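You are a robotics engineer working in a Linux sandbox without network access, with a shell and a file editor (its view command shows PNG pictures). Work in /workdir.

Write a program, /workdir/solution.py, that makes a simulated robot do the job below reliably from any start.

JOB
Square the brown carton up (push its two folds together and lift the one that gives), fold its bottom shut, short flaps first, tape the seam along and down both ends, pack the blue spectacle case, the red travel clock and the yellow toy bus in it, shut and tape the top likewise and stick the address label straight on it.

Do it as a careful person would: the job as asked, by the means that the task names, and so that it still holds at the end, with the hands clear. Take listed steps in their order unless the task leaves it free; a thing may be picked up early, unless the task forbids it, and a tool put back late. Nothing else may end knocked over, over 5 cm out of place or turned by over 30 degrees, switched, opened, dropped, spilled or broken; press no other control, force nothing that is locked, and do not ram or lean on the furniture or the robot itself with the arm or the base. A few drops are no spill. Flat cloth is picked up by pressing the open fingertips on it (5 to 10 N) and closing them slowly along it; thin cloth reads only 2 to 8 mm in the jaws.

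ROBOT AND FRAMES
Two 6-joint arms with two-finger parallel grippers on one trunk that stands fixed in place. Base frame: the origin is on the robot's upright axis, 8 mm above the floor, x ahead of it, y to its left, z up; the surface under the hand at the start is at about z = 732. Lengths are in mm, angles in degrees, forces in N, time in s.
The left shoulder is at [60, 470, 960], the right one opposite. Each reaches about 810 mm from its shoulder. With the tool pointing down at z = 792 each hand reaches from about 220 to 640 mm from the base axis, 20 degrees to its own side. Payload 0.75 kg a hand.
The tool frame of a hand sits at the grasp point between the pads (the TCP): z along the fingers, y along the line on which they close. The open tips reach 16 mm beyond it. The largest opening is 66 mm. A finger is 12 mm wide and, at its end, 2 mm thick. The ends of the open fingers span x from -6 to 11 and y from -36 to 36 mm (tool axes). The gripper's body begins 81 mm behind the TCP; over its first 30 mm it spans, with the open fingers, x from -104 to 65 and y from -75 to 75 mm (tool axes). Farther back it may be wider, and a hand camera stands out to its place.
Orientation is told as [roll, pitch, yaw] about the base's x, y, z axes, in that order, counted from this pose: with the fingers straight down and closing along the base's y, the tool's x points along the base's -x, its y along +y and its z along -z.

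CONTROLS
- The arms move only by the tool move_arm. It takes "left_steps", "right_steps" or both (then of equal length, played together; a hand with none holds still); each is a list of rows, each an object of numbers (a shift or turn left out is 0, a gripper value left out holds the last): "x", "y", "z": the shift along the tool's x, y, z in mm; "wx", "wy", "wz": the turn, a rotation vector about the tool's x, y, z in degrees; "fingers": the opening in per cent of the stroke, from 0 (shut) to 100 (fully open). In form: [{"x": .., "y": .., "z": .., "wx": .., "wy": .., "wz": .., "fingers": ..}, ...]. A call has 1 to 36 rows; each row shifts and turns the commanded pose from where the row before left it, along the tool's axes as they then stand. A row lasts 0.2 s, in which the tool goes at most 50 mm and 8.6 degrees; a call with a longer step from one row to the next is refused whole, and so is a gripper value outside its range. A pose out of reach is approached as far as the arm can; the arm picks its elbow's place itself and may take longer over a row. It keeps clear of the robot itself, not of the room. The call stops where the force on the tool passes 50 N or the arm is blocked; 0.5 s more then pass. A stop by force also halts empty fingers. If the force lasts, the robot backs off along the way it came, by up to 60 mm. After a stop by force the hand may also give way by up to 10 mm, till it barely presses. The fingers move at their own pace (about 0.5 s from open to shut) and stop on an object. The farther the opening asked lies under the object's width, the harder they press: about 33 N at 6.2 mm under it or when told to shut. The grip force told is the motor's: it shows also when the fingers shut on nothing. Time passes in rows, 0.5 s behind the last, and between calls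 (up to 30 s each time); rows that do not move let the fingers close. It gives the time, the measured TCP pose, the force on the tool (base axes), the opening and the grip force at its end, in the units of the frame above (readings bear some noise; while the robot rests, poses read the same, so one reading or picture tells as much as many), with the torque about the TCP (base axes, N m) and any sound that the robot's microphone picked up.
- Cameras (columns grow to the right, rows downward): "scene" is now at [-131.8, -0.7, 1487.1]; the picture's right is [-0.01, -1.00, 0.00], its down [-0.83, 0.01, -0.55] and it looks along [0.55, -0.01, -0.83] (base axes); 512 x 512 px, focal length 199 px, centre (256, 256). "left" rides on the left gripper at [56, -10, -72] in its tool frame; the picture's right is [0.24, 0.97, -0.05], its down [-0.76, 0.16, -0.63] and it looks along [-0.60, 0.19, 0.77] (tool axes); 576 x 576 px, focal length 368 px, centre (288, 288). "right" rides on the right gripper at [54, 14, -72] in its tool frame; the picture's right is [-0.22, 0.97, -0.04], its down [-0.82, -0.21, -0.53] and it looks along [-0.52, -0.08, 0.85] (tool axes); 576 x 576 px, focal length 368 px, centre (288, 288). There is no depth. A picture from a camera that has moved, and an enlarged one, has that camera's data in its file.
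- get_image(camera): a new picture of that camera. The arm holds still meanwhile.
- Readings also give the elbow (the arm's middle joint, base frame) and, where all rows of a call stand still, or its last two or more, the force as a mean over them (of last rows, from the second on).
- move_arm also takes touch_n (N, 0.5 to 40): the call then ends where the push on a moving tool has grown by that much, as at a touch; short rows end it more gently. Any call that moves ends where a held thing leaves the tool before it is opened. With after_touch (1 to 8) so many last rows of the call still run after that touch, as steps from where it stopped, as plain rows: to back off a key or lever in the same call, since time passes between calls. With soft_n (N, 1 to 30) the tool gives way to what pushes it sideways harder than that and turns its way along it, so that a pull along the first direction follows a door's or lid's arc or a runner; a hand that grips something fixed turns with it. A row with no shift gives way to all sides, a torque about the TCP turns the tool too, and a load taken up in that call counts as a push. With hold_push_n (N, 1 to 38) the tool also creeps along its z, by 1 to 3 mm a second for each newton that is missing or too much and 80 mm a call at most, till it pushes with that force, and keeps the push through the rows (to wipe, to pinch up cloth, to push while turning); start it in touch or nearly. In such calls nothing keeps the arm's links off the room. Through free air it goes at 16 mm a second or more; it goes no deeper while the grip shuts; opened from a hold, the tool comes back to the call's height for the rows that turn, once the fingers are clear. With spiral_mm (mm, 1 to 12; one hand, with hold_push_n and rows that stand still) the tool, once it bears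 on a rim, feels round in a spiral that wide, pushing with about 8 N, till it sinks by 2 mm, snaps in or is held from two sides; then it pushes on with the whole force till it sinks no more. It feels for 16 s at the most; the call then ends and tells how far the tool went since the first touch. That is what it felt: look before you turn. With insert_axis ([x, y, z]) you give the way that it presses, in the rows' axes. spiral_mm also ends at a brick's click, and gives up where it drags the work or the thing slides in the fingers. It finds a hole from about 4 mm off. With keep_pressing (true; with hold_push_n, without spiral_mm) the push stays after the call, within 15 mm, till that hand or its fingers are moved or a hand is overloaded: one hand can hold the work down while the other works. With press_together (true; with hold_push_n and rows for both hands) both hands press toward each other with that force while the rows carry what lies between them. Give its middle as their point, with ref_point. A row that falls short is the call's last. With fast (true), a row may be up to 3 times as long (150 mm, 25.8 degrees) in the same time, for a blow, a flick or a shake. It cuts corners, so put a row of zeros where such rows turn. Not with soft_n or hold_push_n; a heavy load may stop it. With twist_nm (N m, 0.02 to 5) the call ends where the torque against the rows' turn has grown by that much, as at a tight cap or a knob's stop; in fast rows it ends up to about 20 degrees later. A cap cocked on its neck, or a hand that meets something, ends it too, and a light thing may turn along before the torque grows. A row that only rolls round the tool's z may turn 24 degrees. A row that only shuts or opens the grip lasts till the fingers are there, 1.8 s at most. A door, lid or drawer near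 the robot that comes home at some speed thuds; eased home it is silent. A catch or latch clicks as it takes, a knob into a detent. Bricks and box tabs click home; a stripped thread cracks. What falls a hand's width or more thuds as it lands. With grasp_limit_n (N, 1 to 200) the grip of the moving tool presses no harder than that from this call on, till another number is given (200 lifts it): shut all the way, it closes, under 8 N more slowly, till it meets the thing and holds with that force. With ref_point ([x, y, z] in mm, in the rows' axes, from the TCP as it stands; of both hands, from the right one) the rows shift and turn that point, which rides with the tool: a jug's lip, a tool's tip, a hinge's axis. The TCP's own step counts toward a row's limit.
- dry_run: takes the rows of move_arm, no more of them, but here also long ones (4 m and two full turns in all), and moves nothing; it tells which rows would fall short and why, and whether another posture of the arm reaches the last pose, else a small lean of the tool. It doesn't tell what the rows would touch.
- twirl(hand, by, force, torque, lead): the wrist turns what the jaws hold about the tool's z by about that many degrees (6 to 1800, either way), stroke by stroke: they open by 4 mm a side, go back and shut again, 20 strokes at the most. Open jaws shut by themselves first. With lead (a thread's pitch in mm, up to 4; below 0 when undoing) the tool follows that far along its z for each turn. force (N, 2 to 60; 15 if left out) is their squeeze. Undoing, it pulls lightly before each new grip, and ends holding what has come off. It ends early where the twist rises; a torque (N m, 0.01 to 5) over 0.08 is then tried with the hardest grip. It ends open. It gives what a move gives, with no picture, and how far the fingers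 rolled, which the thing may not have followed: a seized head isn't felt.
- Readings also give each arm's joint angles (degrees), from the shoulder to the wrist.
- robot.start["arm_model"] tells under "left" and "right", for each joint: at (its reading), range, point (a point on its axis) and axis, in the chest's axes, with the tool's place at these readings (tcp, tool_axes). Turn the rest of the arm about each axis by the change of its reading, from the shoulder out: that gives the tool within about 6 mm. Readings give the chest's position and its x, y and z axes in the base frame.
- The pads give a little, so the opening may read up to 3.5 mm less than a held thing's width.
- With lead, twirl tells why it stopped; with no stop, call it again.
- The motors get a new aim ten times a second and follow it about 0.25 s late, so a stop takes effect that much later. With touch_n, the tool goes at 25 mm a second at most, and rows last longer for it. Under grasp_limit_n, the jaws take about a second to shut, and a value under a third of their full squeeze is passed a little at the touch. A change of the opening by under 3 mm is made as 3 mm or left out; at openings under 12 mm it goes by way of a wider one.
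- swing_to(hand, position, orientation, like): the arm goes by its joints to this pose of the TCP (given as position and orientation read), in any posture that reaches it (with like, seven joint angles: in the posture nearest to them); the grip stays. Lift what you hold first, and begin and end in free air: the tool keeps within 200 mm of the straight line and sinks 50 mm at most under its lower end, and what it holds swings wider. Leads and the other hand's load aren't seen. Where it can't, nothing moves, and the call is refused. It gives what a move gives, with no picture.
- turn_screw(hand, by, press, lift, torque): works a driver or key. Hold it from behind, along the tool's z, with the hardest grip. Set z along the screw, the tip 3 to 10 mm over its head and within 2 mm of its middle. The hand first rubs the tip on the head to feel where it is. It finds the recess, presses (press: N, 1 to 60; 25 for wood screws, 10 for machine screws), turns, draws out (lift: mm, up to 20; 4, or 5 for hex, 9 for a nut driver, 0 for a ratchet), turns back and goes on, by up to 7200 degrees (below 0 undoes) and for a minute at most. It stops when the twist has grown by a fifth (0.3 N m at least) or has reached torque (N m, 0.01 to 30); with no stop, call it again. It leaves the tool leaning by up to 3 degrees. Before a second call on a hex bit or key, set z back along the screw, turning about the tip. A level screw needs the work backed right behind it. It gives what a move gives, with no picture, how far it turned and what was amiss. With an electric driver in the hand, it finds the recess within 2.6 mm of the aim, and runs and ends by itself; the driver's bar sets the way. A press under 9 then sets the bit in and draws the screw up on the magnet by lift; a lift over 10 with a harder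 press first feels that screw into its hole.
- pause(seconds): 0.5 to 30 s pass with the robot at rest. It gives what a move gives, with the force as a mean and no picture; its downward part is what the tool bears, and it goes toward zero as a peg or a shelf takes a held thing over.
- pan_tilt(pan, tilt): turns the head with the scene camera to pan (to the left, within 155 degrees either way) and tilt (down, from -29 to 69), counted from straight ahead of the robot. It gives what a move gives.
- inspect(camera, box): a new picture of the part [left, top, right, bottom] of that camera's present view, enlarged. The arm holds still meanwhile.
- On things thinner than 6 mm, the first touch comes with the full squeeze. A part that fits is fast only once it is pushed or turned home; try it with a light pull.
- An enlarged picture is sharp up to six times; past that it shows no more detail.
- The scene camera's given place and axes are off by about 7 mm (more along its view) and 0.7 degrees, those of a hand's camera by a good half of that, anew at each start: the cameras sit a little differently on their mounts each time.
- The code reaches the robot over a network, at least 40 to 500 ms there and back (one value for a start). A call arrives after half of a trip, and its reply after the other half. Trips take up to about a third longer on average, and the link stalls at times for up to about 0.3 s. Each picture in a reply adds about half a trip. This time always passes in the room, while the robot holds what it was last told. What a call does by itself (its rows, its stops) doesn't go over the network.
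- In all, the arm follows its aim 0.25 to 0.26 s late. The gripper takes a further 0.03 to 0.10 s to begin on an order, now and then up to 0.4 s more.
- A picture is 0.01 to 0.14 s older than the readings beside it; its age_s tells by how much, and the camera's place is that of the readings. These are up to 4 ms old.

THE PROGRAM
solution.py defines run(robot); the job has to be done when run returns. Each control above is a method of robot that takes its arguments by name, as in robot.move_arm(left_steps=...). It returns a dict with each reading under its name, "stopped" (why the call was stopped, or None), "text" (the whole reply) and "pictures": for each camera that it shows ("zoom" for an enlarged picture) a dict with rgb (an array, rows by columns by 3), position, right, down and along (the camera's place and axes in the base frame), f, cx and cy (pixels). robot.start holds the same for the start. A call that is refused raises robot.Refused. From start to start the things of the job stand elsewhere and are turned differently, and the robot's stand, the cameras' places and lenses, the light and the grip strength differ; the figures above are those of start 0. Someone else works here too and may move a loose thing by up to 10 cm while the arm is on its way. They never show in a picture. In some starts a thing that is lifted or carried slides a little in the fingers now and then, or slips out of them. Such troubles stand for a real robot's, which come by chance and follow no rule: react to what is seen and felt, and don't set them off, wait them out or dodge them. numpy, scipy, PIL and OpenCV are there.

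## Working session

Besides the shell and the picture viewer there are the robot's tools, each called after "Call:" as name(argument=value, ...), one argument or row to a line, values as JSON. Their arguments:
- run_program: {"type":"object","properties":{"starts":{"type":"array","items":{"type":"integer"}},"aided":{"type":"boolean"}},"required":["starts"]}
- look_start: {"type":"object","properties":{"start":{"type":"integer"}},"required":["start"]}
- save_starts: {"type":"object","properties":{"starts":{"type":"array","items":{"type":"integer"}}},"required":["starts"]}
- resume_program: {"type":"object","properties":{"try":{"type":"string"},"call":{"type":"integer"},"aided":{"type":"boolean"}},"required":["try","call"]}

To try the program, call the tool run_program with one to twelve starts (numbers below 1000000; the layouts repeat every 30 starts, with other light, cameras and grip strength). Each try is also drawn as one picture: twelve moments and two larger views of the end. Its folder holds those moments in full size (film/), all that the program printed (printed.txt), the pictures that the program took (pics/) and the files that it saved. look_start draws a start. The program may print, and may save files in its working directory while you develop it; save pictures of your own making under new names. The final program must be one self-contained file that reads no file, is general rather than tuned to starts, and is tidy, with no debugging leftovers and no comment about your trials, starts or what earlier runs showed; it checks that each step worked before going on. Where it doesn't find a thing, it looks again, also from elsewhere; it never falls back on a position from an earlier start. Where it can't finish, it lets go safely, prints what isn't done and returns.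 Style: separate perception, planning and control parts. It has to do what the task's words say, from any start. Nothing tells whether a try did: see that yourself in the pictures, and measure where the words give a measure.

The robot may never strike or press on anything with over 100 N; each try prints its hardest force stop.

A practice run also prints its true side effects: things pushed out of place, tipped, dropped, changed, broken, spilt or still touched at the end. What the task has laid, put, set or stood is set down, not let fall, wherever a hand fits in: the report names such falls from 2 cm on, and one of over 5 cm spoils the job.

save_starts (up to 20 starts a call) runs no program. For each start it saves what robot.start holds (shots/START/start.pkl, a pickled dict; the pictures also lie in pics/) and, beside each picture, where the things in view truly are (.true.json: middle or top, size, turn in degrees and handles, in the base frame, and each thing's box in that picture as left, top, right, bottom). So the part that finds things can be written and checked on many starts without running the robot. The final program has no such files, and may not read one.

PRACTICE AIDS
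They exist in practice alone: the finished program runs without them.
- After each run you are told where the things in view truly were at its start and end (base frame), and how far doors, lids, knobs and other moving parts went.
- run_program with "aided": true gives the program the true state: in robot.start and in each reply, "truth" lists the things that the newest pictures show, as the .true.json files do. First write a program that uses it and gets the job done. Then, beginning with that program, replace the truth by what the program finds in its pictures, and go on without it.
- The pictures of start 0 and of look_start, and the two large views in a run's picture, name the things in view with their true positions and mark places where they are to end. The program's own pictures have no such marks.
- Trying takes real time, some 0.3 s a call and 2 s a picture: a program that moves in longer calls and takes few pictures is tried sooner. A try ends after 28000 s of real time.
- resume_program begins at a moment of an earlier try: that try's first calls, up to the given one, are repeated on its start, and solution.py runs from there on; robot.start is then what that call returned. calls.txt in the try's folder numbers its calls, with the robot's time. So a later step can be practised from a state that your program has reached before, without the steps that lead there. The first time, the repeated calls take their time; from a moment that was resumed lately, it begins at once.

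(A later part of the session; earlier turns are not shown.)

```bash
cd /workdir; cat > dev/l.sh <<'E'
#!/bin/bash
# l.sh RUNGLOB [from-checkpoint]
for d in /workdir/runs/$1; do echo "## $(basename $d)"; if [ -n "$2" ] && grep -q "== $2 done" $d/log.txt; then sed -n "/== $2 done/,\$p" $d/log.txt; else cat $d/log.txt; fi | grep -v '^    \|^Traceback' | sed 's/view look_at_carton<_look2/view/; s/\.0\([],  ]\)/\1/g; s/, /,/g' | cut -c1-200; done
E
chmod +x dev/l.sh; bash dev/l.sh '050*' get_ready
```

```text
## 050_start16
== get_ready done #59 t=105
#60 t=105 view  [495,-108,737] -108 0
  carton q=0.35 len=3407 [491,-106,737] yaw -108 corner 2 [0,0,0,0]
room [-35,-33,38]
#62 drag R [456,-140,765] sf[0,2,-1] F[1,1,-1] w65
#63 shift R [458,-139,836] sf[-2,0,-2] F[0,1,-1] w65
#64 t=131 view bw=178 lw=2 [478,-131,737] -106 0
  carton q=0.34 len=3318 [475,-130,737] yaw -106.5 corner 2 [0,0,0,0]
room [-19,-9,36]
#66 drag R [455,-140,765] sf[1,2,-1] F[0,0,-1] w65
#67 shift R [456,-139,836] sf[0,0,-2] F[0,0,-1] w65
#68 t=148 view bw=178 lw=2 [478,-131,737] -106 0
  carton q=0.35 len=3352 [475,-130,737] yaw -106.5 corner 2 [0,0,0,0]
room [-19,-9,36]
#70 drag R [454,-140,765] sf[2,1,0] F[0,0,-2] w65
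#71 shift R [455,-138,837] sf[0,0,-3] F[0,0,-1] w65
#72 t=164 view bw=178 lw=2 [476,-131,737] -106 0
  carton q=0.34 len=3367 [473,-130,737] yaw -106 corner 2 [0,0,0,0]
room [-17,-9,36]
#74 drag R [455,-141,765] sf[1,2,-1] F[-1,1,-1] w65
#75 shift R [457,-138,835] sf[-1,0,-1] F[0,-1,-1] w65
#76 t=181 view bw=178 lw=2 [476,-131,737] -106 0
  carton q=0.34 len=3367 [472,-130,737] yaw -106 corner 2 [0,0,0,0]
room [-17,-9,36]
#78 drag R [456,-140,765] sf[0,1,-1] F[0,0,-2] w65
#79 shift R [456,-137,838] sf[0,-1,-4] F[0,0,-2] w65
#80 t=198 view bw=178 lw=2 [478,-129,737] -105 0
  carton q=0.35 len=3391 [475,-128,737] yaw -105.5 corner 2 [0,0,0,0]
room [-19,-10,36]
#82 drag R [454,-140,766] sf[2,1,-2] F[0,0,-1] w65
#83 shift R [456,-138,838] sf[0,-1,-4] F[1,-1,0] w65
#84 t=214 view bw=178 lw=2 [477,-130,737] -105 0
  carton q=0.35 len=3365 [474,-129,737] yaw -105.3 corner 2 [0,0,0,0]
room [-18,-10,35]
#86 drag R [454,-141,765] sf[2,2,-1] F[2,0,-1] w65
#87 shift R [455,-139,838] sf[1,0,-4] F[0,0,-1] w65
  File "solution.py",line 1708,in run
  File "solution.py",line 1581,in make_room
<run_path>.Trouble: the flat carton does not come to where it can be opened

## 050_start23
== get_ready done #58 t=89
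#59 t=89 view    
  carton q=0.32 len=3445 [468,-142,746] yaw -124.4 corner 2 [0,0,0,0]
room [-87,-2,24] bus
#60 t=89 view look_for<find  [462,-142,746] -124 0
#62 t=107 view look_for<find bw=178 lw=2 [462,-142,746] -124 0
#63 pick_up L [327,-60,761] sf[3,1,0] F[0,-1,1] w66
#64 pick_up L [327,-60,760] sf[3,1,1] F[0,0,4] w36
#65 pick_up L [329,-62,813] sf[2,2,-3] F[1,0,-2] w35
#67 put_aside L [380,324,760] sf[0,0,-1] F[-1,-1,2] w35
#68 put_aside L [380,324,760] sf[0,0,-1] F[0,-1,1] w66
#69 shift L [381,325,820] sf[-1,-1,0] F[0,0,-2] w66
#70 t=123 view look_for<find    
#71 t=123 view    
  carton q=0.33 len=3444 [468,-142,746] yaw -124.4 corner 2 [0,0,0,0]
room [-87,-2,24]
#73 drag R [381,-144,773] sf[1,1,0] F[0,0,-2] w66
#74 shift R [383,-143,844] sf[-1,-1,-1] F[-1,0,-2] w66
#75 t=142 view bw=178 lw=2 [381,-141,746] -106 0
  carton q=0.34 len=3252 [387,-141,746] yaw -106 corner 2 [0,0,0,0]
room [0,0,0]
== make_room done #75 t=142
grips {'left': FoldGrip(side='left',lean=28,roll=0),'right': FoldGrip(side='right',lean=20,roll=180)}
#78 square_up L [420,-26,746] sf[-1,-3,0] F[-7,11,10] w65 R [315,-390,750] sf[1,1,0] F[0,0,1] w66
#79 square_up L [423,-28,747] sf[-6,-10,-1] F[-10,15,10] w64 R [318,-380,749] sf[1,1,1] F[-1,-1,1] w66
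#80 press_folds L [417,-36,746] sf[1,0,0] F[3,2,0] w66 R [319,-382,750] sf[0,0,0] F[-2,-4,0] w66
span 350.07340803980503
#81 press_folds L [420,-33,746] sf[-2,-4,0] F[4,8,0] w66 R [321,-373,803] sf[1,4,1] F[-2,-10,0] w66
force 8 span 349.5230993119019
#82 press_folds L [421,-32,747] sf[-3,-4,-1] F[5,10,3] w66 R [322,-370,805] sf[0,2,0] F[-4,-11,1] w66
force 12 span 347.8982854455481
#83 press_folds L [418,-36,749] sf[-1,0,-2] F[4,13,-1] w66 R [322,-367,805] sf[0,-2,0] F[-5,-12,2] w66
force 16 span 340.5911386397483
#84 t=166 view square_up<run bw=153 lw=27 [381,-140,748] -106 1
#85 press_folds L [415,-39,748] sf[2,2,-2] F[1,2,-2] w66 R [341,-299,875] sf[0,-4,-3] F[-3,-4,2] w66
span 290.97400761842204
#86 t=170 view square_up<run bw=109 lw=71 rw=71 [378,-145,749] -106 2
bend place [389,-64,744] -94.0
#87 press_folds L [386,-62,748] sf[3,2,-1] F[1,2,-2] w66 R [373,-258,884] sf[2,-2,0] F[-2,-3,5] w66
span 231.44209654303998
#88 t=174 view square_up<run bw=78 lw=102 rw=102 [370,-173,750] -94 2
#89 press_folds L [386,-62,748] sf[3,2,0] F[2,-1,-1] w66 R [373,-258,884] sf[2,-3,0] F[0,0,11] w66
#90 square_up L [399,69,880] sf[-1,1,-2] F[1,-1,-1] w66
#91 t=177 view square_up<run bw=79 lw=101 rw=101 [370,-174,746] -94 0
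#92 press_folds R [380,-177,847] sf[1,-2,-2] F[-3,-4,16] w66
#93 t=181 view square_up<run bw=45 lw=135 rw=135 [373,-166,746] -95 0
#94 square_up R [374,-279,935] sf[0,1,1] F[1,2,-2] w66
#95 t=185 view bw=98 lw=82 rw=82 [374,-165,746] -94 0
  carton q=0.36 len=3794 [379,-165,746] yaw -94 corner 82.2 [0,0,0,0]
== square_up done #95 t=185
## 050_start8
#6 t=6 view genexpr<survey    
#7 t=6 view genexpr<survey    
#8 t=6 view genexpr<survey    
#12 t=10 view genexpr<survey    
#13 t=10 view genexpr<survey    
#14 t=10 view genexpr<survey    
#18 t=15 view genexpr<survey    
#19 t=15 view genexpr<survey    
#20 t=15 view genexpr<survey    
#24 t=19 view genexpr<survey    
#25 t=19 view genexpr<survey    
#26 t=19 view genexpr<survey    
#27 t=19 view genexpr<survey    
#28 t=19 view genexpr<survey    
#29 t=19 view genexpr<survey    
  File "solution.py",line 1708,in run
  File "solution.py",line 1550,in get_ready
  File "solution.py",line 1457,in survey
<run_path>.Trouble: the address label is nowhere to be seen
```

```bash
cd /workdir
cat > /tmp/a.py <<'E'
import sys; sys.path.insert(0,'/workdir/dev')
from lib import *
ims=[]; z=738
for k in (LEAFLET,TABLE,LABEL): k.least=-1
p=load_pic(glob.glob('runs/050_start8/p006*.png')[0]); F=Finder(p,vec(450,-200,z)); im=p.rgb.copy()
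t=F.find(LEAFLET,area((660,-320,z),200,340,8)); draw(im,p,t.lines(p)); F.ignore(t.solids()); print(t.score)
t=F.find(TABLE,area((580,-220,z),130,200,8)); draw(im,p,t.lines(p)); ims.append(im); print(t.score)
p=load_pic(glob.glob('runs/050_start8/p007*.png')[0]); F=Finder(p,vec(420,100,z)); im=p.rgb.copy()
t=F.find(LABEL,area((420,100,z),400,400,6)); print(t.pose.p,t.score,F.tint(t)); draw(im,p,t.lines(p)); ims.append(im)
ims.append((np.dstack([F.colours.red,F.colours.pale,F.colours.dark])*255).astype(np.uint8))
montage(ims,3)
E
python3 /tmp/a.py
```

```text
1.0687110650944236
0.35284869803288754
[557.  32. 738.] 0.7237921557538256 [0.69]
```

View /workdir/tmp/m.png

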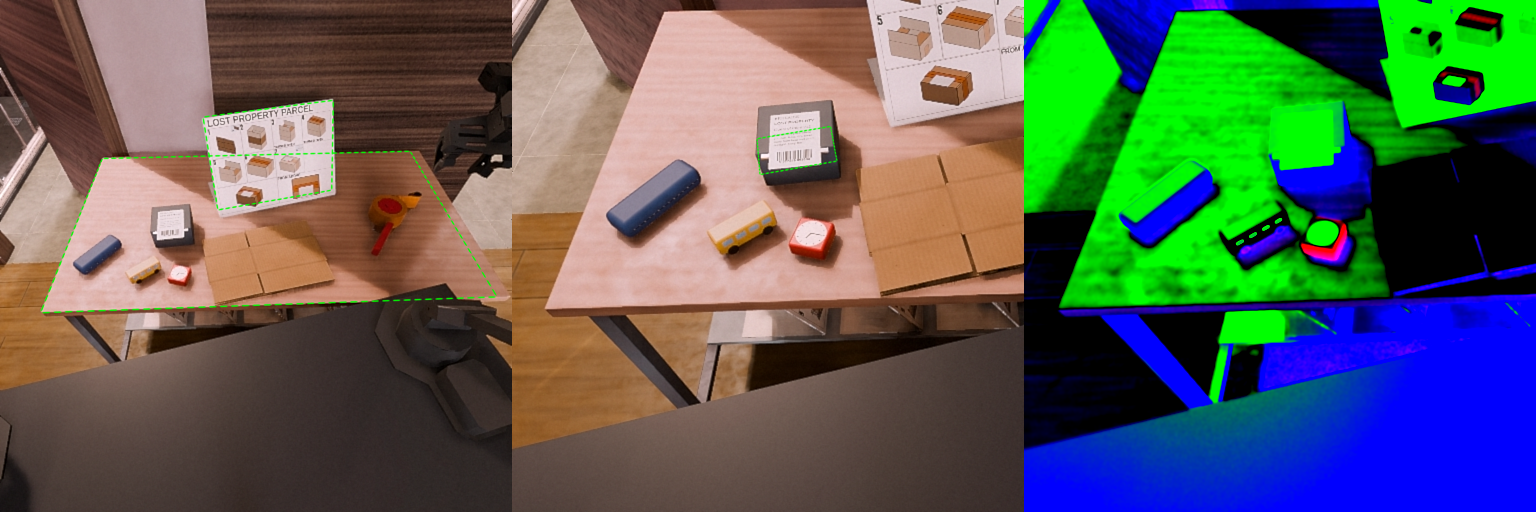

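```bash
cd /workdir && python3 - <<'E'
import sys; sys.path.insert(0,'dev')
from sub import *
between('d_',"class Colours:",None,'''class Colours:
    """Soft masks of red, blue, warm, pale and dark, judged against the surroundings of a point."""

    def __init__(self, picture, near):
        level = np.log(cv2.GaussianBlur(picture.rgb.astype(np.float32), (0, 0), 1.0) + 12)
        red, warm = level[..., 0] - level[..., 1], level[..., 0] - level[..., 2]
        bright = level.max(2)
        brightest = cv2.dilate(bright, np.ones((int(44 * picture.scale(near)) | 1,) * 2, np.uint8))
        table = picture.cover([area(near + (50, 0, 0), 150, 150, 150)])
        self.red = np.clip((red - np.median(red[table]) - 0.15) / 0.35, 0, 1)
        self.blue = np.clip((-warm - 0.05) / 0.3, 0, 1)
        self.dark = np.clip((brightest - bright - 0.2) / 0.4, 0, 1)
        self.warm = np.clip(warm / 0.2, 0, 1) * (1 - self.dark)
        self.pale = np.clip(2 - 2.5 * np.abs(warm) / max(np.median(warm[table]), 0.5), 0, 1) * (1 - self.dark)


''')
sub('e_',"Colours(picture)","Colours(picture, near)")
between('i_',"def with_fewest_moved(","def plan_touch(",'''def choose_place(scene, options, slacks):
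    """The first good place for the carton, and the items that have to be put aside for it.

    slacks(place, boxes) yields what has to hold. The first option is where the carton is, for which less will do."""
    def best(places, but):
        slack = least(functools.partial(slacks, boxes=scene.boxes(but)))
        return best_of(places, lambda place: slack(place) / (0.35 if place is options[0] else 0.8))

    free = best(options, ITEMS)
    if not free:
        raise Trouble('there is no room to work on the table')
    as_it_is = best(options, ())
    if as_it_is.slack >= min(free.slack, 0.8):
        return as_it_is.option, []
    return free.option, [kind for kind in ITEMS if best([free.option], set(ITEMS) - {kind}).slack < min(free.slack, 1)]


''')
between('i_',"def outline(","def plan_opening(","")
sub('f_',"    def lines(self, picture, spacing=14):",'''    def outline(self):
        """Points along the edges of the board."""
        return self.base.at(carton_outline(self.lying, round(self.corner), tuple(np.round(self.flaps)), self.under))

    def lines(self, picture, spacing=14):''')
sub('f_',"def match_carton(",'''@functools.lru_cache(maxsize=None)
def carton_outline(*shape):
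    points = np.vstack([edge_points(solid, 40) for solid in Carton(upright(0, 0, 0, 0), *shape).solids()])
    return points[np.unique(np.round(points / 12), axis=0, return_index=True)[1]]


def match_carton(''')
sub('i_',"outline(shapes[1])","shapes[1].outline()")
between('i_',"def plan_bending_place(","def dragged_at(",'''def plan_bending_place(scene, carton, right, boxes):
    """The carton moved to where there is room to bend it past square and to pick it up."""
    rooms = {side: Room(side, boxes) for side in SIDES}

    def slacks(moved):
        shapes = [moved._replace(corner=corner) for corner in (HALF_OPEN, PAST_SQUARE, OVERBENT)]
        yield rooms['left'].slack([BACKSTOP.pose(moved)])
        yield scene.edge_distance(moved.middle) / 50 - 1.2
        yield rooms['left'].blocks.gaps(np.vstack([shape.outline() for shape in shapes])).min() / 12
        yield rooms['right'].slack([right.pose(shape) for shape in shapes])
        yield plan_lift_by_flap(shapes[1], boxes).slack

    return best_of((carton._replace(base=carton.base @ upright(x, y, 0, turn)) for x, y, turn in
                    around((0, 30, 60, 90), either_way(25, 25), either_way(12, 12))), least(slacks))


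def plan_flat_place(scene):
    """Where the flat carton can be opened, as near as may be to where it lies."""
    carton, start = scene.carton, dragged_at(scene.carton)
    points = start.local(carton.outline())

    def slacks(moved, boxes):
        blocks = Blocks(boxes)
        yield Kinematics('left').margin(Kinematics('left').inverse(FOLD_GRIPS['left'][-1].pose(moved))) / 12
        yield scene.edge_distance(moved.base.at([(0, 0, 0), (LENGTH + WIDTH, 0, 0)])).min() / 40 - 1.5
        needed = np.minimum(blocks.gaps(start.at(points)) - 3, 10)
        yield all((blocks.gaps(start.toward(dragged_at(moved), share).at(points)) >= needed).all()
                  for share in (1, 0.5, 0.75, 0.25))
        opening = plan_opening(moved, boxes)
        yield opening.slack - 0.1
        yield plan_bending_place(scene, moved, opening.option['right'], boxes).slack

    options = [carton._replace(base=upright(x, y, scene.table, yaw))
               for x, y, yaw in grid(range(300, 460, 20), range(-180, 130, 30), range(-110, -45, 10))]
    options.sort(key=lambda moved: np.dot(start.gap(dragged_at(moved)), (1, 3)))
    return choose_place(scene, [carton] + options, slacks)


''')
between('i_',"def dragged_at(","def grasps(",'''def dragged_at(carton, side='right'):
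    return carton.base @ upright(30 if side == 'left' else LENGTH - 15, 0, 9, 0)


def plan_drag(side, start, end, boxes):
    """The first and the last pose of a hand that slides something from frame to frame under its fingertips."""
    radial = heading((start.p + end.p) / 2 - Kinematics(side).shoulder)
    return Room(side, boxes, 0).choose([tip_pose(spot.p, tool_axes(radial - SIDES[side] * turn, lean))
                                        for spot in (start, end)]
                                       for lean, turn in around((20, 30, 40, 50), (30, 0, -30)))


''')
sub('i_',"BACKSTOP = FoldGrip('left', 46, 0)\nHALF_OPEN, PAST_SQUARE, OVERBENT = 65.0, 97.0, 135.0","BACKSTOP = FoldGrip('left', 40, 0)\nHALF_OPEN, PAST_SQUARE, OVERBENT = 60.0, 91.0, 135.0")
between('n_',"    def drag(self","    def holds(",'''    def drag(self, plans):
        """Slide something over the table under the shut fingers, from each hand's first pose to its last."""
        self.travel_both({side: start.shifted(30 * UP) for side, (start, _) in plans.items()}, 0)
        goals = {}
        for side, (start, end) in plans.items():
            pull = 2.5 * (end.p - start.p) / max(start.gap(end)[0], 20) - 6 * UP
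            goals[side] = [start, Goal(start, None, -6 * UP), Goal(end, None, pull), end, end.shifted(20 * UP)]
        self.rig.move(step=10, **goals)
        self.shift(dict.fromkeys(plans, 80 * UP))

''')
sub('n_',"for side in sorted(SIDES, key=lambda side: -self.gap","for side in sorted(poses, key=lambda side: -self.gap")
sub('n_',"""                self.drag('left', top, top.shifted(shift), 0, self.scene.boxes(but=[kind]))
""","""                nearer = plan_drag('left', top, top.shifted(shift), self.scene.boxes(but=[kind]))
                if not nearer:
                    break
                self.drag({'left': nearer.option})
""")
between('p_',"class Squaring(",None,'''class Squaring(Worker):
    """Opening the flat carton into a square tube."""

    def slide_flat_carton(self, place):
        """With both hands, or a part of the way with the right hand where the left cannot reach."""
        carton, boxes = self.scene.carton, self.scene.boxes()
        plans = {side: plan_drag(side, dragged_at(carton, side), dragged_at(place, side), boxes) for side in SIDES}
        if plans['left'].slack < 0.5:
            place = carton._replace(base=carton.base.toward(place.base, 0.7))
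            spots = [dragged_at(each, 'left').toward(dragged_at(each), 0.6) for each in (carton, place)]
            plans = {'right': plan_drag('right', *spots, boxes)}
        if not plans['right']:
            raise Trouble('the flat carton is out of reach')
        self.drag({side: plan.option for side, plan in plans.items()})
        self.scene.carton = place

    def make_room(self):
        """Bring the flat carton to where both hands can open it, with what is in the way put aside."""
        for _ in range(9):
            carton = self.find_carton(self.scene.carton, shear=0)
            place, in_the_way = plan_flat_place(self.scene)
            log('room', f0([*(dragged_at(place).p - dragged_at(carton).p)[:2], place.base.yaw - carton.base.yaw]), *[k.name.split()[1] for k in in_the_way])
            if in_the_way:
                self.put_aside(in_the_way[0])
            elif place is not carton:
                self.slide_flat_carton(place)
            else:
                return carton
        raise Trouble('the flat carton does not come to where it can be opened')

    def press_folds(self, grips, carton, corners, force, down=0.0, step=10):
        """Lead the folds through some shapes of the carton while pushing them together."""
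        goals = {side: [] for side in grips}
        for corner in corners:
            shape = carton._replace(corner=corner)
            push = force * shape.tube.R @ unit(LENGTH * EX + WIDTH * shape.across)
            pushes = {'left': push * (1, 1, 0) - 3 * UP, 'right': -push - down * UP}
            for side, grip in grips.items():
                goals[side].append(Goal(grip.pose(shape), None, pushes[side]))
        return self.rig.move(step=step, rest=1, **goals)

    def open_folds(self, grips, carton):
        """Push the folds together and lift the right one, harder and harder; False if it does not give."""
        for back, step in ((8, 6), (-2, 3)):
            self.rig.move(step=step, left=Goal(grips['left'].pose(carton, back), None, -UP),
                          right=grips['right'].pose(carton, back))
        self.press_folds(grips, carton, [carton.corner], 6, step=4)
        for force in range(10, 36, 4):
            if not self.press_folds(grips, carton, [max(carton.corner, 25)], force, step=6):
                break
            span = norm(np.subtract(*(grip.edge(self.arms[side].pose) for side, grip in grips.items())))
            if span < LENGTH + WIDTH - 5:
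                return True
        self.press_folds(grips, carton, [carton.corner], 5)
        self.rig.move(step=10, **{side: [grip.pose(carton, 10), grip.pose(carton, 10, 60)]
                                  for side, grip in grips.items()})
        return False

    def overbend(self, grips, carton):
        """Carry the right fold on, far past square, since the creases spring back."""
        self.press_folds(grips, carton, np.linspace(max(carton.corner, 25), HALF_OPEN, 4), 8)
        carton = plan_bending_place(self.scene, carton, grips['right'], self.scene.boxes()).option or carton
        right = {'right': grips['right']}
        self.press_folds({'left': BACKSTOP, **right}, carton, (HALF_OPEN, 75, PAST_SQUARE), 7, down=2)
        self.press_folds({'left': BACKSTOP, **right}, carton, [PAST_SQUARE], 5, down=14)
        self.rig.move(left=[BACKSTOP.pose(carton, *away) for away in ((5, 20), (20, 100), (110, 140))])
        self.press_folds(right, carton, (105, 120, OVERBENT), 4, down=12)
        self.rig.move(step=10, right=[grips['right'].pose(carton._replace(corner=corner), 0, up)
                                      for corner, up in ((125, 0), (110, 0), (95, 3), (85, 10), (85, 70))])
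        return carton._replace(corner=80.0)

    def square_up(self):
        for _ in range(5):
            planned = self.make_room()
            grips = plan_opening(planned, self.scene.boxes()).option
            self.travel_both({side: grip.pose(planned, 12, 35) for side, grip in grips.items()}, WIDEST)
            carton = self.find_carton(planned, shear=0)
            if self.unmoved(carton.base, planned.base):
                opened = self.open_folds(grips, carton)
                carton = self.find_carton(self.overbend(grips, carton) if opened else carton, shear=20 * opened)
                if carton.corner > 70:
                    return
        raise Trouble('the carton does not open up square')


''')
sub('n_',"""        moved, turned = seen.pose.gap(thing.pose)
        if moved > 12 or turned > 12 or self.arms['left'].pose.gap(pose)[0] > 90:
""","""        if not self.unmoved(seen.pose, thing.pose):
""")
sub('n_',"    def survey(self):",'''    def unmoved(self, seen, planned):
        """Whether the last look left both a thing and the hands where they were expected."""
        moved, turned = seen.gap(planned)
        return moved < 10 and turned < 8 and not self.stood_back

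    def survey(self):''')
sub('n_',"""        found = look()
        if not found:
""","""        found = look()
        self.stood_back = not found
        if not found:
""")
sub('n_',"""        thing = self.scene.look_for(kind) or self.from_elsewhere(lambda: self.scene.look_for(kind, 320), free_hands)
""","""        thing = self.from_elsewhere(lambda: self.scene.look_for(kind) or self.scene.look_for(kind, 320), free_hands)
""")
sub('n_',"self.rig.view)\n","self.rig.view)\n        self.stood_back = False\n")
sub('n_',"""            for pan in (14, -14, 0):
                self.rig.turn_head(self.HEAD[0] + pan, self.HEAD[1])
                found = found or look()
""","""            found = look()
        if not found:
            for pan in (14, -14):
                self.rig.turn_head(self.HEAD[0] + pan, self.HEAD[1])
                found = found or look()
            self.rig.turn_head(*self.HEAD)
""")
E
export OMP_NUM_THREADS=1 OPENBLAS_NUM_THREADS=1; python3 /tmp/a.py;  SAY=room python3 dev/sim.py square_up all | sed 's/room \[0, 0, 0\]  //; s/room \[/[/g'
```

```text
1.0687110650944236
0.35284869803288754
[580.4  31.6 738. ] 1.10434146425699 [0.83]
0 2s sim36 [348, -128, -81] 
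1 6s sim72 [321, -126, -71] [-4, 58, -2] bus [-4, 58, -2] 
2 0s sim46 [405, -90, -80] [-2, 19, -2] 
3 2s sim76 [335, -120, -90] [-9, 60, -2] bus [-9, 60, -2] [-3, 18, -1] 
4 14s sim118 [508, 44, -138] [-43, -18, 48] bus [-43, -18, 48] bus [-43, -18, 48] bus [-43, -18, 48] bus [-43, -18, 48] bus [-43, -18, 48] bus [-43, -18, 48] bus [-43, -18, 48] bus [-43, -18, 48] bus TROUBLE the flat carton does not come to where it can be opened @square_up>make_room 
5 3s sim69 [340, -150, -78] [-22, 9, -1] bus [-22, 9, -1] 
6 0s sim35 [405, 28, -77] 
7 0s sim34 [437, -31, -83] 
8 0s sim36 [414, -105, -79] 
9 2s sim63 [315, -173, -80] [3, 36, 1] bus clock [23, 66, 1] 
10 5s sim51 [378, -127, -50] [93, -14, 59] 
11 3s sim99 [314, -130, -91] [52, 109, 13] case bus [52, 109, 13] bus [52, 109, 13] [16, 34, 4] 
12 1s sim63 [370, -59, -92] [19, 11, 4] HIT left bracket square_up>make_room>slide_flat_carton>drag; HIT right bracket square_up>make_room>slide_flat_carton>drag
13 5s sim71 [345, -133, -82] [6, 42, 14] bus [6, 42, 14] 
14 0s sim36 [373, -50, -77] 
15 2s sim72 [319, -138, -92] [77, 189, 21] case [77, 189, 21] [24, 59, 6] HIT right plate square_up>make_room>slide_flat_carton>drag
16 2s sim50 [394, -102, -83] [-87, -61, 18] 
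17 2s sim55 [371, -71, -99] [0, 0, 0] case 
18 2s sim49 [324, -154, -73] [-32, 7, 16] 
19 4s sim84 [376, -59, -80] [-74, 37, -2] case bus [-74, 37, -2] bus [-74, 37, -2] 
20 1s sim57 [431, -74, -72] [0, 0, 0] case 
21 4s sim70 [320, -150, -78] [-16, -13, 12] bus [-16, -13, 12] 
22 2s sim69 [370, 1, -92] [-36, -6, 18] bus [-36, -6, 18] HIT left bracket square_up>make_room>slide_flat_carton>drag; HIT right bracket square_up>make_room>slide_flat_carton>drag; HIT left bracket square_up>make_room>slide_flat_carton>drag>shift; HIT right bracket square_up>make_room>slide_flat_carton>drag>shift
23 2s sim71 [400, -90, -90] [-13, -8, 34] bus [-13, -8, 34] [-2, 4, 10] 
24 5s sim91 [422, -78, -72] [-5, 54, 22] case bus [-5, 54, 22] bus [86, 17, 62] [25, 29, 19] 
25 1s sim51 [340, -150, -78] [35, -36, 11] 
26 0s sim0 [249, -23, -81]  TROUBLE there is no room to work on the table @square_up>make_room>plan_flat_place>choose_place 
27 2s sim69 [380, -90, -78] [-13, 46, -4] bus [-13, 46, -4] 
28 1s sim52 [406, -93, -80] [-17, -15, 16] 
29 1s sim50 [380, -30, -90] [-111, -8, 1] 
```

```bash
cd /workdir && ls && wc -l src/*.py
```

```text
build.py
dev
pics
runs
shots
solution.py
src
start0
tmp
  154 src/a_geom.py
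  142 src/b_robot.py
  170 src/c_picture.py
  149 src/d_match.py
  132 src/e_things.py
  107 src/f_carton.py
   91 src/g_scene.py
  113 src/h_plan.py
  168 src/i_plan_steps.py
  170 src/m_control.py
  186 src/n_hands.py
   89 src/p_job.py
    1 src/y_main.py
   79 src/z_dev.py
 1751 total
```

```bash
cd /workdir && cat src/a_geom.py src/b_robot.py
```

```text
"""Make up a flat carton, tape its bottom, pack three things, tape its top and label it.

The file has five parts: geometry, the robot's model, perception, planning and control.
The steps of the job come last. Lengths are in mm, angles in degrees, forces in N.
"""
import functools
import itertools
import re
from collections import namedtuple

import cv2
import numpy as np
from scipy.optimize import least_squares
from scipy.spatial.transform import Rotation

# ======================================================================================
# Geometry
# ======================================================================================

EX, EY, UP = np.eye(3)


def cos(angle):
    return np.cos(np.radians(angle))


def sin(angle):
    return np.sin(np.radians(angle))


def vec(*values):
    return np.array(values, float)


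def norm(v):
    return float(np.linalg.norm(v))


def unit(v):
    return np.asarray(v, float) / norm(v)


def heading(v):
    return float(np.degrees(np.arctan2(v[1], v[0])))


def wrap(angle, period=360.0):
    return (angle + period / 2) % period - period / 2


def rot_x(angle):
    c, s = cos(angle), sin(angle)
    return np.array([[1, 0, 0], [0, c, -s], [0, s, c]])


def rot_y(angle):
    c, s = cos(angle), sin(angle)
    return np.array([[c, 0, s], [0, 1, 0], [-s, 0, c]])


def rot_z(angle):
    c, s = cos(angle), sin(angle)
    return np.array([[c, -s, 0], [s, c, 0], [0, 0, 1]])


def from_rotvec(v):
    return cv2.Rodrigues(np.radians(np.asarray(v, float)))[0]


def to_rotvec(axes):
    return Rotation.from_matrix(axes).as_rotvec(degrees=True)


class Pose(namedtuple('Pose', 'p R')):
    """A frame: its origin, and its axes as the columns of a matrix."""

    def at(self, local):
        return np.asarray(local, float) @ self.R.T + self.p

    def local(self, points):
        return (np.asarray(points, float) - self.p) @ self.R

    def __matmul__(self, other):
        return Pose(self.at(other.p), self.R @ other.R)

    def inverse(self):
        return Pose(-self.p @ self.R, self.R.T)

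    def shifted(self, shift):
        return Pose(self.p + shift, self.R)

    def toward(self, other, share):
        turn = to_rotvec(self.R.T @ other.R)
        return Pose(self.p + share * (other.p - self.p), self.R @ from_rotvec(share * turn))

    def gap(self, other):
        """The distance and the angle to another pose."""
        return norm(other.p - self.p), norm(to_rotvec(self.R.T @ other.R))

    @property
    def yaw(self):
        return heading(self.R[:, 0])


def upright(x, y, z, yaw):
    return Pose(vec(x, y, z), rot_z(yaw))


def box_corners(low, high):
    return np.array(list(itertools.product(*zip(low, high))), float)


class Box(namedtuple('Box', 'pose low high')):
    """A block, given by two opposite corners in a frame."""

    def corners(self):
        return self.pose.at(box_corners(self.low, self.high))

    def distance(self, points):
        """How far each point is from the block; negative inside it."""
        local = self.pose.local(points)
        beyond = np.maximum(self.low - local, local - self.high)
        return np.linalg.norm(np.maximum(beyond, 0), axis=-1) + np.minimum(beyond.max(-1), 0)


class Blocks:
    """Several boxes, to be tested against many points at once."""

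    def __init__(self, boxes):
        self.axes = np.array([box.pose.R for box in boxes])
        self.middles = np.array([box.pose.at((box.low + box.high) / 2) for box in boxes])[:, None]
        self.halves = np.array([(box.high - box.low) / 2 for box in boxes])[:, None]

    def gaps(self, points):
        """For each box, how far the nearest point is from it; negative if one is inside."""
        beyond = np.abs((points - self.middles) @ self.axes) - self.halves
        return (np.sqrt((np.maximum(beyond, 0) ** 2).sum(2)) + np.minimum(beyond.max(2), 0)).min(1)

    def hide(self, eye, points):
        """Which points lie behind a box, seen from an eye."""
        origin, rays = (eye - self.middles) @ self.axes, (points - eye) @ self.axes + 1e-9
        inset = np.sign(rays) * (self.halves - 0.3)
        enter, leave = ((-inset - origin) / rays).max(2), ((inset - origin) / rays).min(2)
        return (enter < np.minimum(leave, 1)).any(0)


def standing_box(pose, length, width, height):
    return Box(pose, vec(-length / 2, -width / 2, 0), vec(length / 2, width / 2, height))


class Trouble(Exception):
    """A step of the job cannot be carried on."""


# ======================================================================================
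# The robot's model
# ======================================================================================

SIDES = {'left': 1.0, 'right': -1.0}
OTHER = {'left': 'right', 'right': 'left'}
TOOL_DOWN = np.diag([-1.0, 1.0, -1.0])
UPPER_ARM, FOREARM, HAND, CRANK = 305.9, 300.0, 199.7, 11.31
TIP = vec(3.2, 0, 16)                               # the middle of the fingertips, in tool axes
WIDEST = 66.0
JOINT_RANGE = np.array([[-175, 175], [-104, 70], [2, 178], [-175, 175], [-105, 126], [-175, 175]], float)
STIFFNESS = vec(90, 330, 160, 62, 90, 20)           # of the joints, N m per radian
SAG = vec(0, 0.135, 0.135, 0.8, 0.5, 0)             # degrees per N m of the arm's own weight
FRICTION = vec(0.28, 0, 0, 0.15, 0.13, 0.28)        # degrees by which a joint trails ...
LOAD_FRICTION = vec(0, 0.085, 0.11, 0, 0, 0)        # ... and the same per N m of weight
ROBOT_PLATE = Box(upright(0, 0, 0, 0), vec(-300, -700, 800), vec(172, 700, 835))
HAND_BLOCKS = [((-22, -75, -113), (15, 75, -81)),   # in tool axes: rail, motor, bracket, camera
               ((-46, -30, -185), (25, 30, -105)),
               ((-125, -26, -160), (-40, 26, -91)),
               ((15, -18, -95), (65, 18, -66))]


def tool_axes(facing, lean, roll=0.0):
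    """Tool axes with the fingers leaning from straight down toward a compass direction.

    With no roll the jaws close across that direction and the hand's bracket is on top."""
    return rot_z(facing) @ rot_y(-lean) @ TOOL_DOWN @ rot_z(roll)


def tip_pose(tip, axes):
    """The tool's pose that brings the middle of the fingertips to a point."""
    return Pose(np.asarray(tip, float) - axes @ TIP, axes)


def finger_hull(width, side, length):
    """The corners of one finger's last `length` mm, in tool axes."""
    corners = []
    for back in (0.0, length):
        for x in (-1.7 - 0.39 * back, 8.2 + 0.23 * back):
            for y in (0.1 * back, 1.7 + 0.41 * back):
                corners.append((x, side * (width / 2 + y), TIP[2] - back))
    return np.array(corners)


def hand_solids(tool, width):
    """The convex pieces of a hand, each as its corners."""
    pieces = [finger_hull(width, side, 62) for side in (1, -1)]
    pieces += [box_corners((-26, side * width / 2, -81), (22, side * (width / 2 + 27), -46)) for side in (1, -1)]
    return [tool.at(piece) for piece in pieces + [box_corners(*block) for block in HAND_BLOCKS]]


def hand_boxes(tool):
    fingers = ((-22, -55, -81), (20, 55, TIP[2]))
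    return [Box(tool, vec(*low), vec(*high)) for low, high in HAND_BLOCKS + [fingers]]


def edge_points(corners, spacing=22):
    """Points along the twelve edges of a solid whose corners are ordered as a box's."""
    points = [corners]
    for a, b in itertools.combinations(range(8), 2):
        if a ^ b in (1, 2, 4):
            points.append(np.linspace(corners[a], corners[b], int(norm(corners[b] - corners[a]) / spacing) + 2)[1:-1])
    return np.vstack(points)


@functools.lru_cache(maxsize=None)
def hand_points(width):
    """Points all over a hand, in tool axes."""
    return np.vstack([edge_points(piece) for piece in hand_solids(upright(0, 0, 0, 0), width)])


def link_box(start, end, radius):
    along = unit(end - start)
    axes = rot_z(heading(along)) @ rot_y(heading((along[2], norm(along[:2]))))
    return Box(Pose(start, axes), vec(-radius, -radius, -radius), vec(radius, radius, norm(end - start) + 0.6 * radius))


class Kinematics:
    """One arm: waist, shoulder, elbow and a three-joint wrist."""

    def __init__(self, side):
        self.side = side
        self.sense = -SIDES[side]
        self.shoulder = vec(60, 470 * SIDES[side], 960)

    def chain(self, q):
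        """The tool's pose, and for each joint a point on its axis and the axis."""
        s = self.sense
        waist = rot_z(s * q[0])
        elbow = self.shoulder + waist @ rot_y(q[1] + CRANK)[:, 2] * UPPER_ARM
        forearm = waist @ rot_y(q[1] + q[2]) @ rot_z(s * q[3])
        wrist = elbow + forearm[:, 2] * FOREARM
        tool = forearm @ rot_y(q[4]) @ rot_z(s * q[5])
        points = np.array([self.shoulder, self.shoulder, elbow, wrist, wrist, wrist])
        axes = np.array([s * UP, waist[:, 1], waist[:, 1], s * forearm[:, 2], forearm[:, 1], s * tool[:, 2]])
        return Pose(wrist + tool[:, 2] * HAND, tool), points, axes

    def forward(self, q):
        return self.chain(q)[0]

    def links(self, q):
        """Boxes round the upper arm and the forearm."""
        joints = self.chain(q)[1]
        return [link_box(joints[0], joints[2], 55), link_box(joints[2], joints[3], 36)]

    def inverse(self, pose, near=None):
        """Joint angles for a pose; the elbow comes out straight where it is out of reach."""
        s = self.sense
        w = pose.p - pose.R[:, 2] * HAND - self.shoulder
        d = np.clip(norm(w), 30, UPPER_ARM + FOREARM - 1e-3)
        waist, lean = heading(w), heading((w[2], np.hypot(w[0], w[1])))
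        upper = lean - np.degrees(np.arccos((UPPER_ARM ** 2 + d * d - FOREARM ** 2) / (2 * UPPER_ARM * d)))
        fore = lean + np.degrees(np.arccos((FOREARM ** 2 + d * d - UPPER_ARM ** 2) / (2 * FOREARM * d)))
        m = (rot_z(waist) @ rot_y(fore)).T @ pose.R
        q = vec(s * waist, upper - CRANK, fore - upper + CRANK, s * heading(m[:2, 2]),
                np.degrees(np.arccos(np.clip(m[2, 2], -1, 1))), s * heading((-m[2, 0], m[2, 1])))
        flipped = vec(*q[:3], wrap(q[3] + 180), -q[4], wrap(q[5] + 180))
        if near is not None and np.abs(flipped - near).sum() < np.abs(q - near).sum():
            return flipped
        return q

    @staticmethod
    def margin(q):
        """The degrees left to a joint's end, a straight elbow or a straight wrist."""
        to_ends = np.minimum(q - JOINT_RANGE[:, 0], JOINT_RANGE[:, 1] - q).min()
        return float(min(to_ends, q[2] - CRANK - 12, abs(q[4]) - 8))

    def lead(self, q, moving, push):
        """How far the command must lie beyond the angles q for the soft joints to get there.

        `moving` is each joint's sense of motion, `push` the force that the tips are to exert."""
        tool, points, axes = self.chain(q)

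        def torque(point, force):
            return np.einsum('ij,ij->i', np.cross(point - points, force), axes) / 1000

        weight = (torque(points[2], 11.8 * UP) * vec(1, 1, 0, 0, 0, 0) + torque(points[3], 6.9 * UP)
                  + torque(tool.at((-10, 0, 80 - HAND)), 7.8 * UP))
        friction = (FRICTION + LOAD_FRICTION * np.abs(weight)) * moving
        return SAG * weight + friction + np.degrees(torque(tool.at(TIP), push) / STIFFNESS)
```

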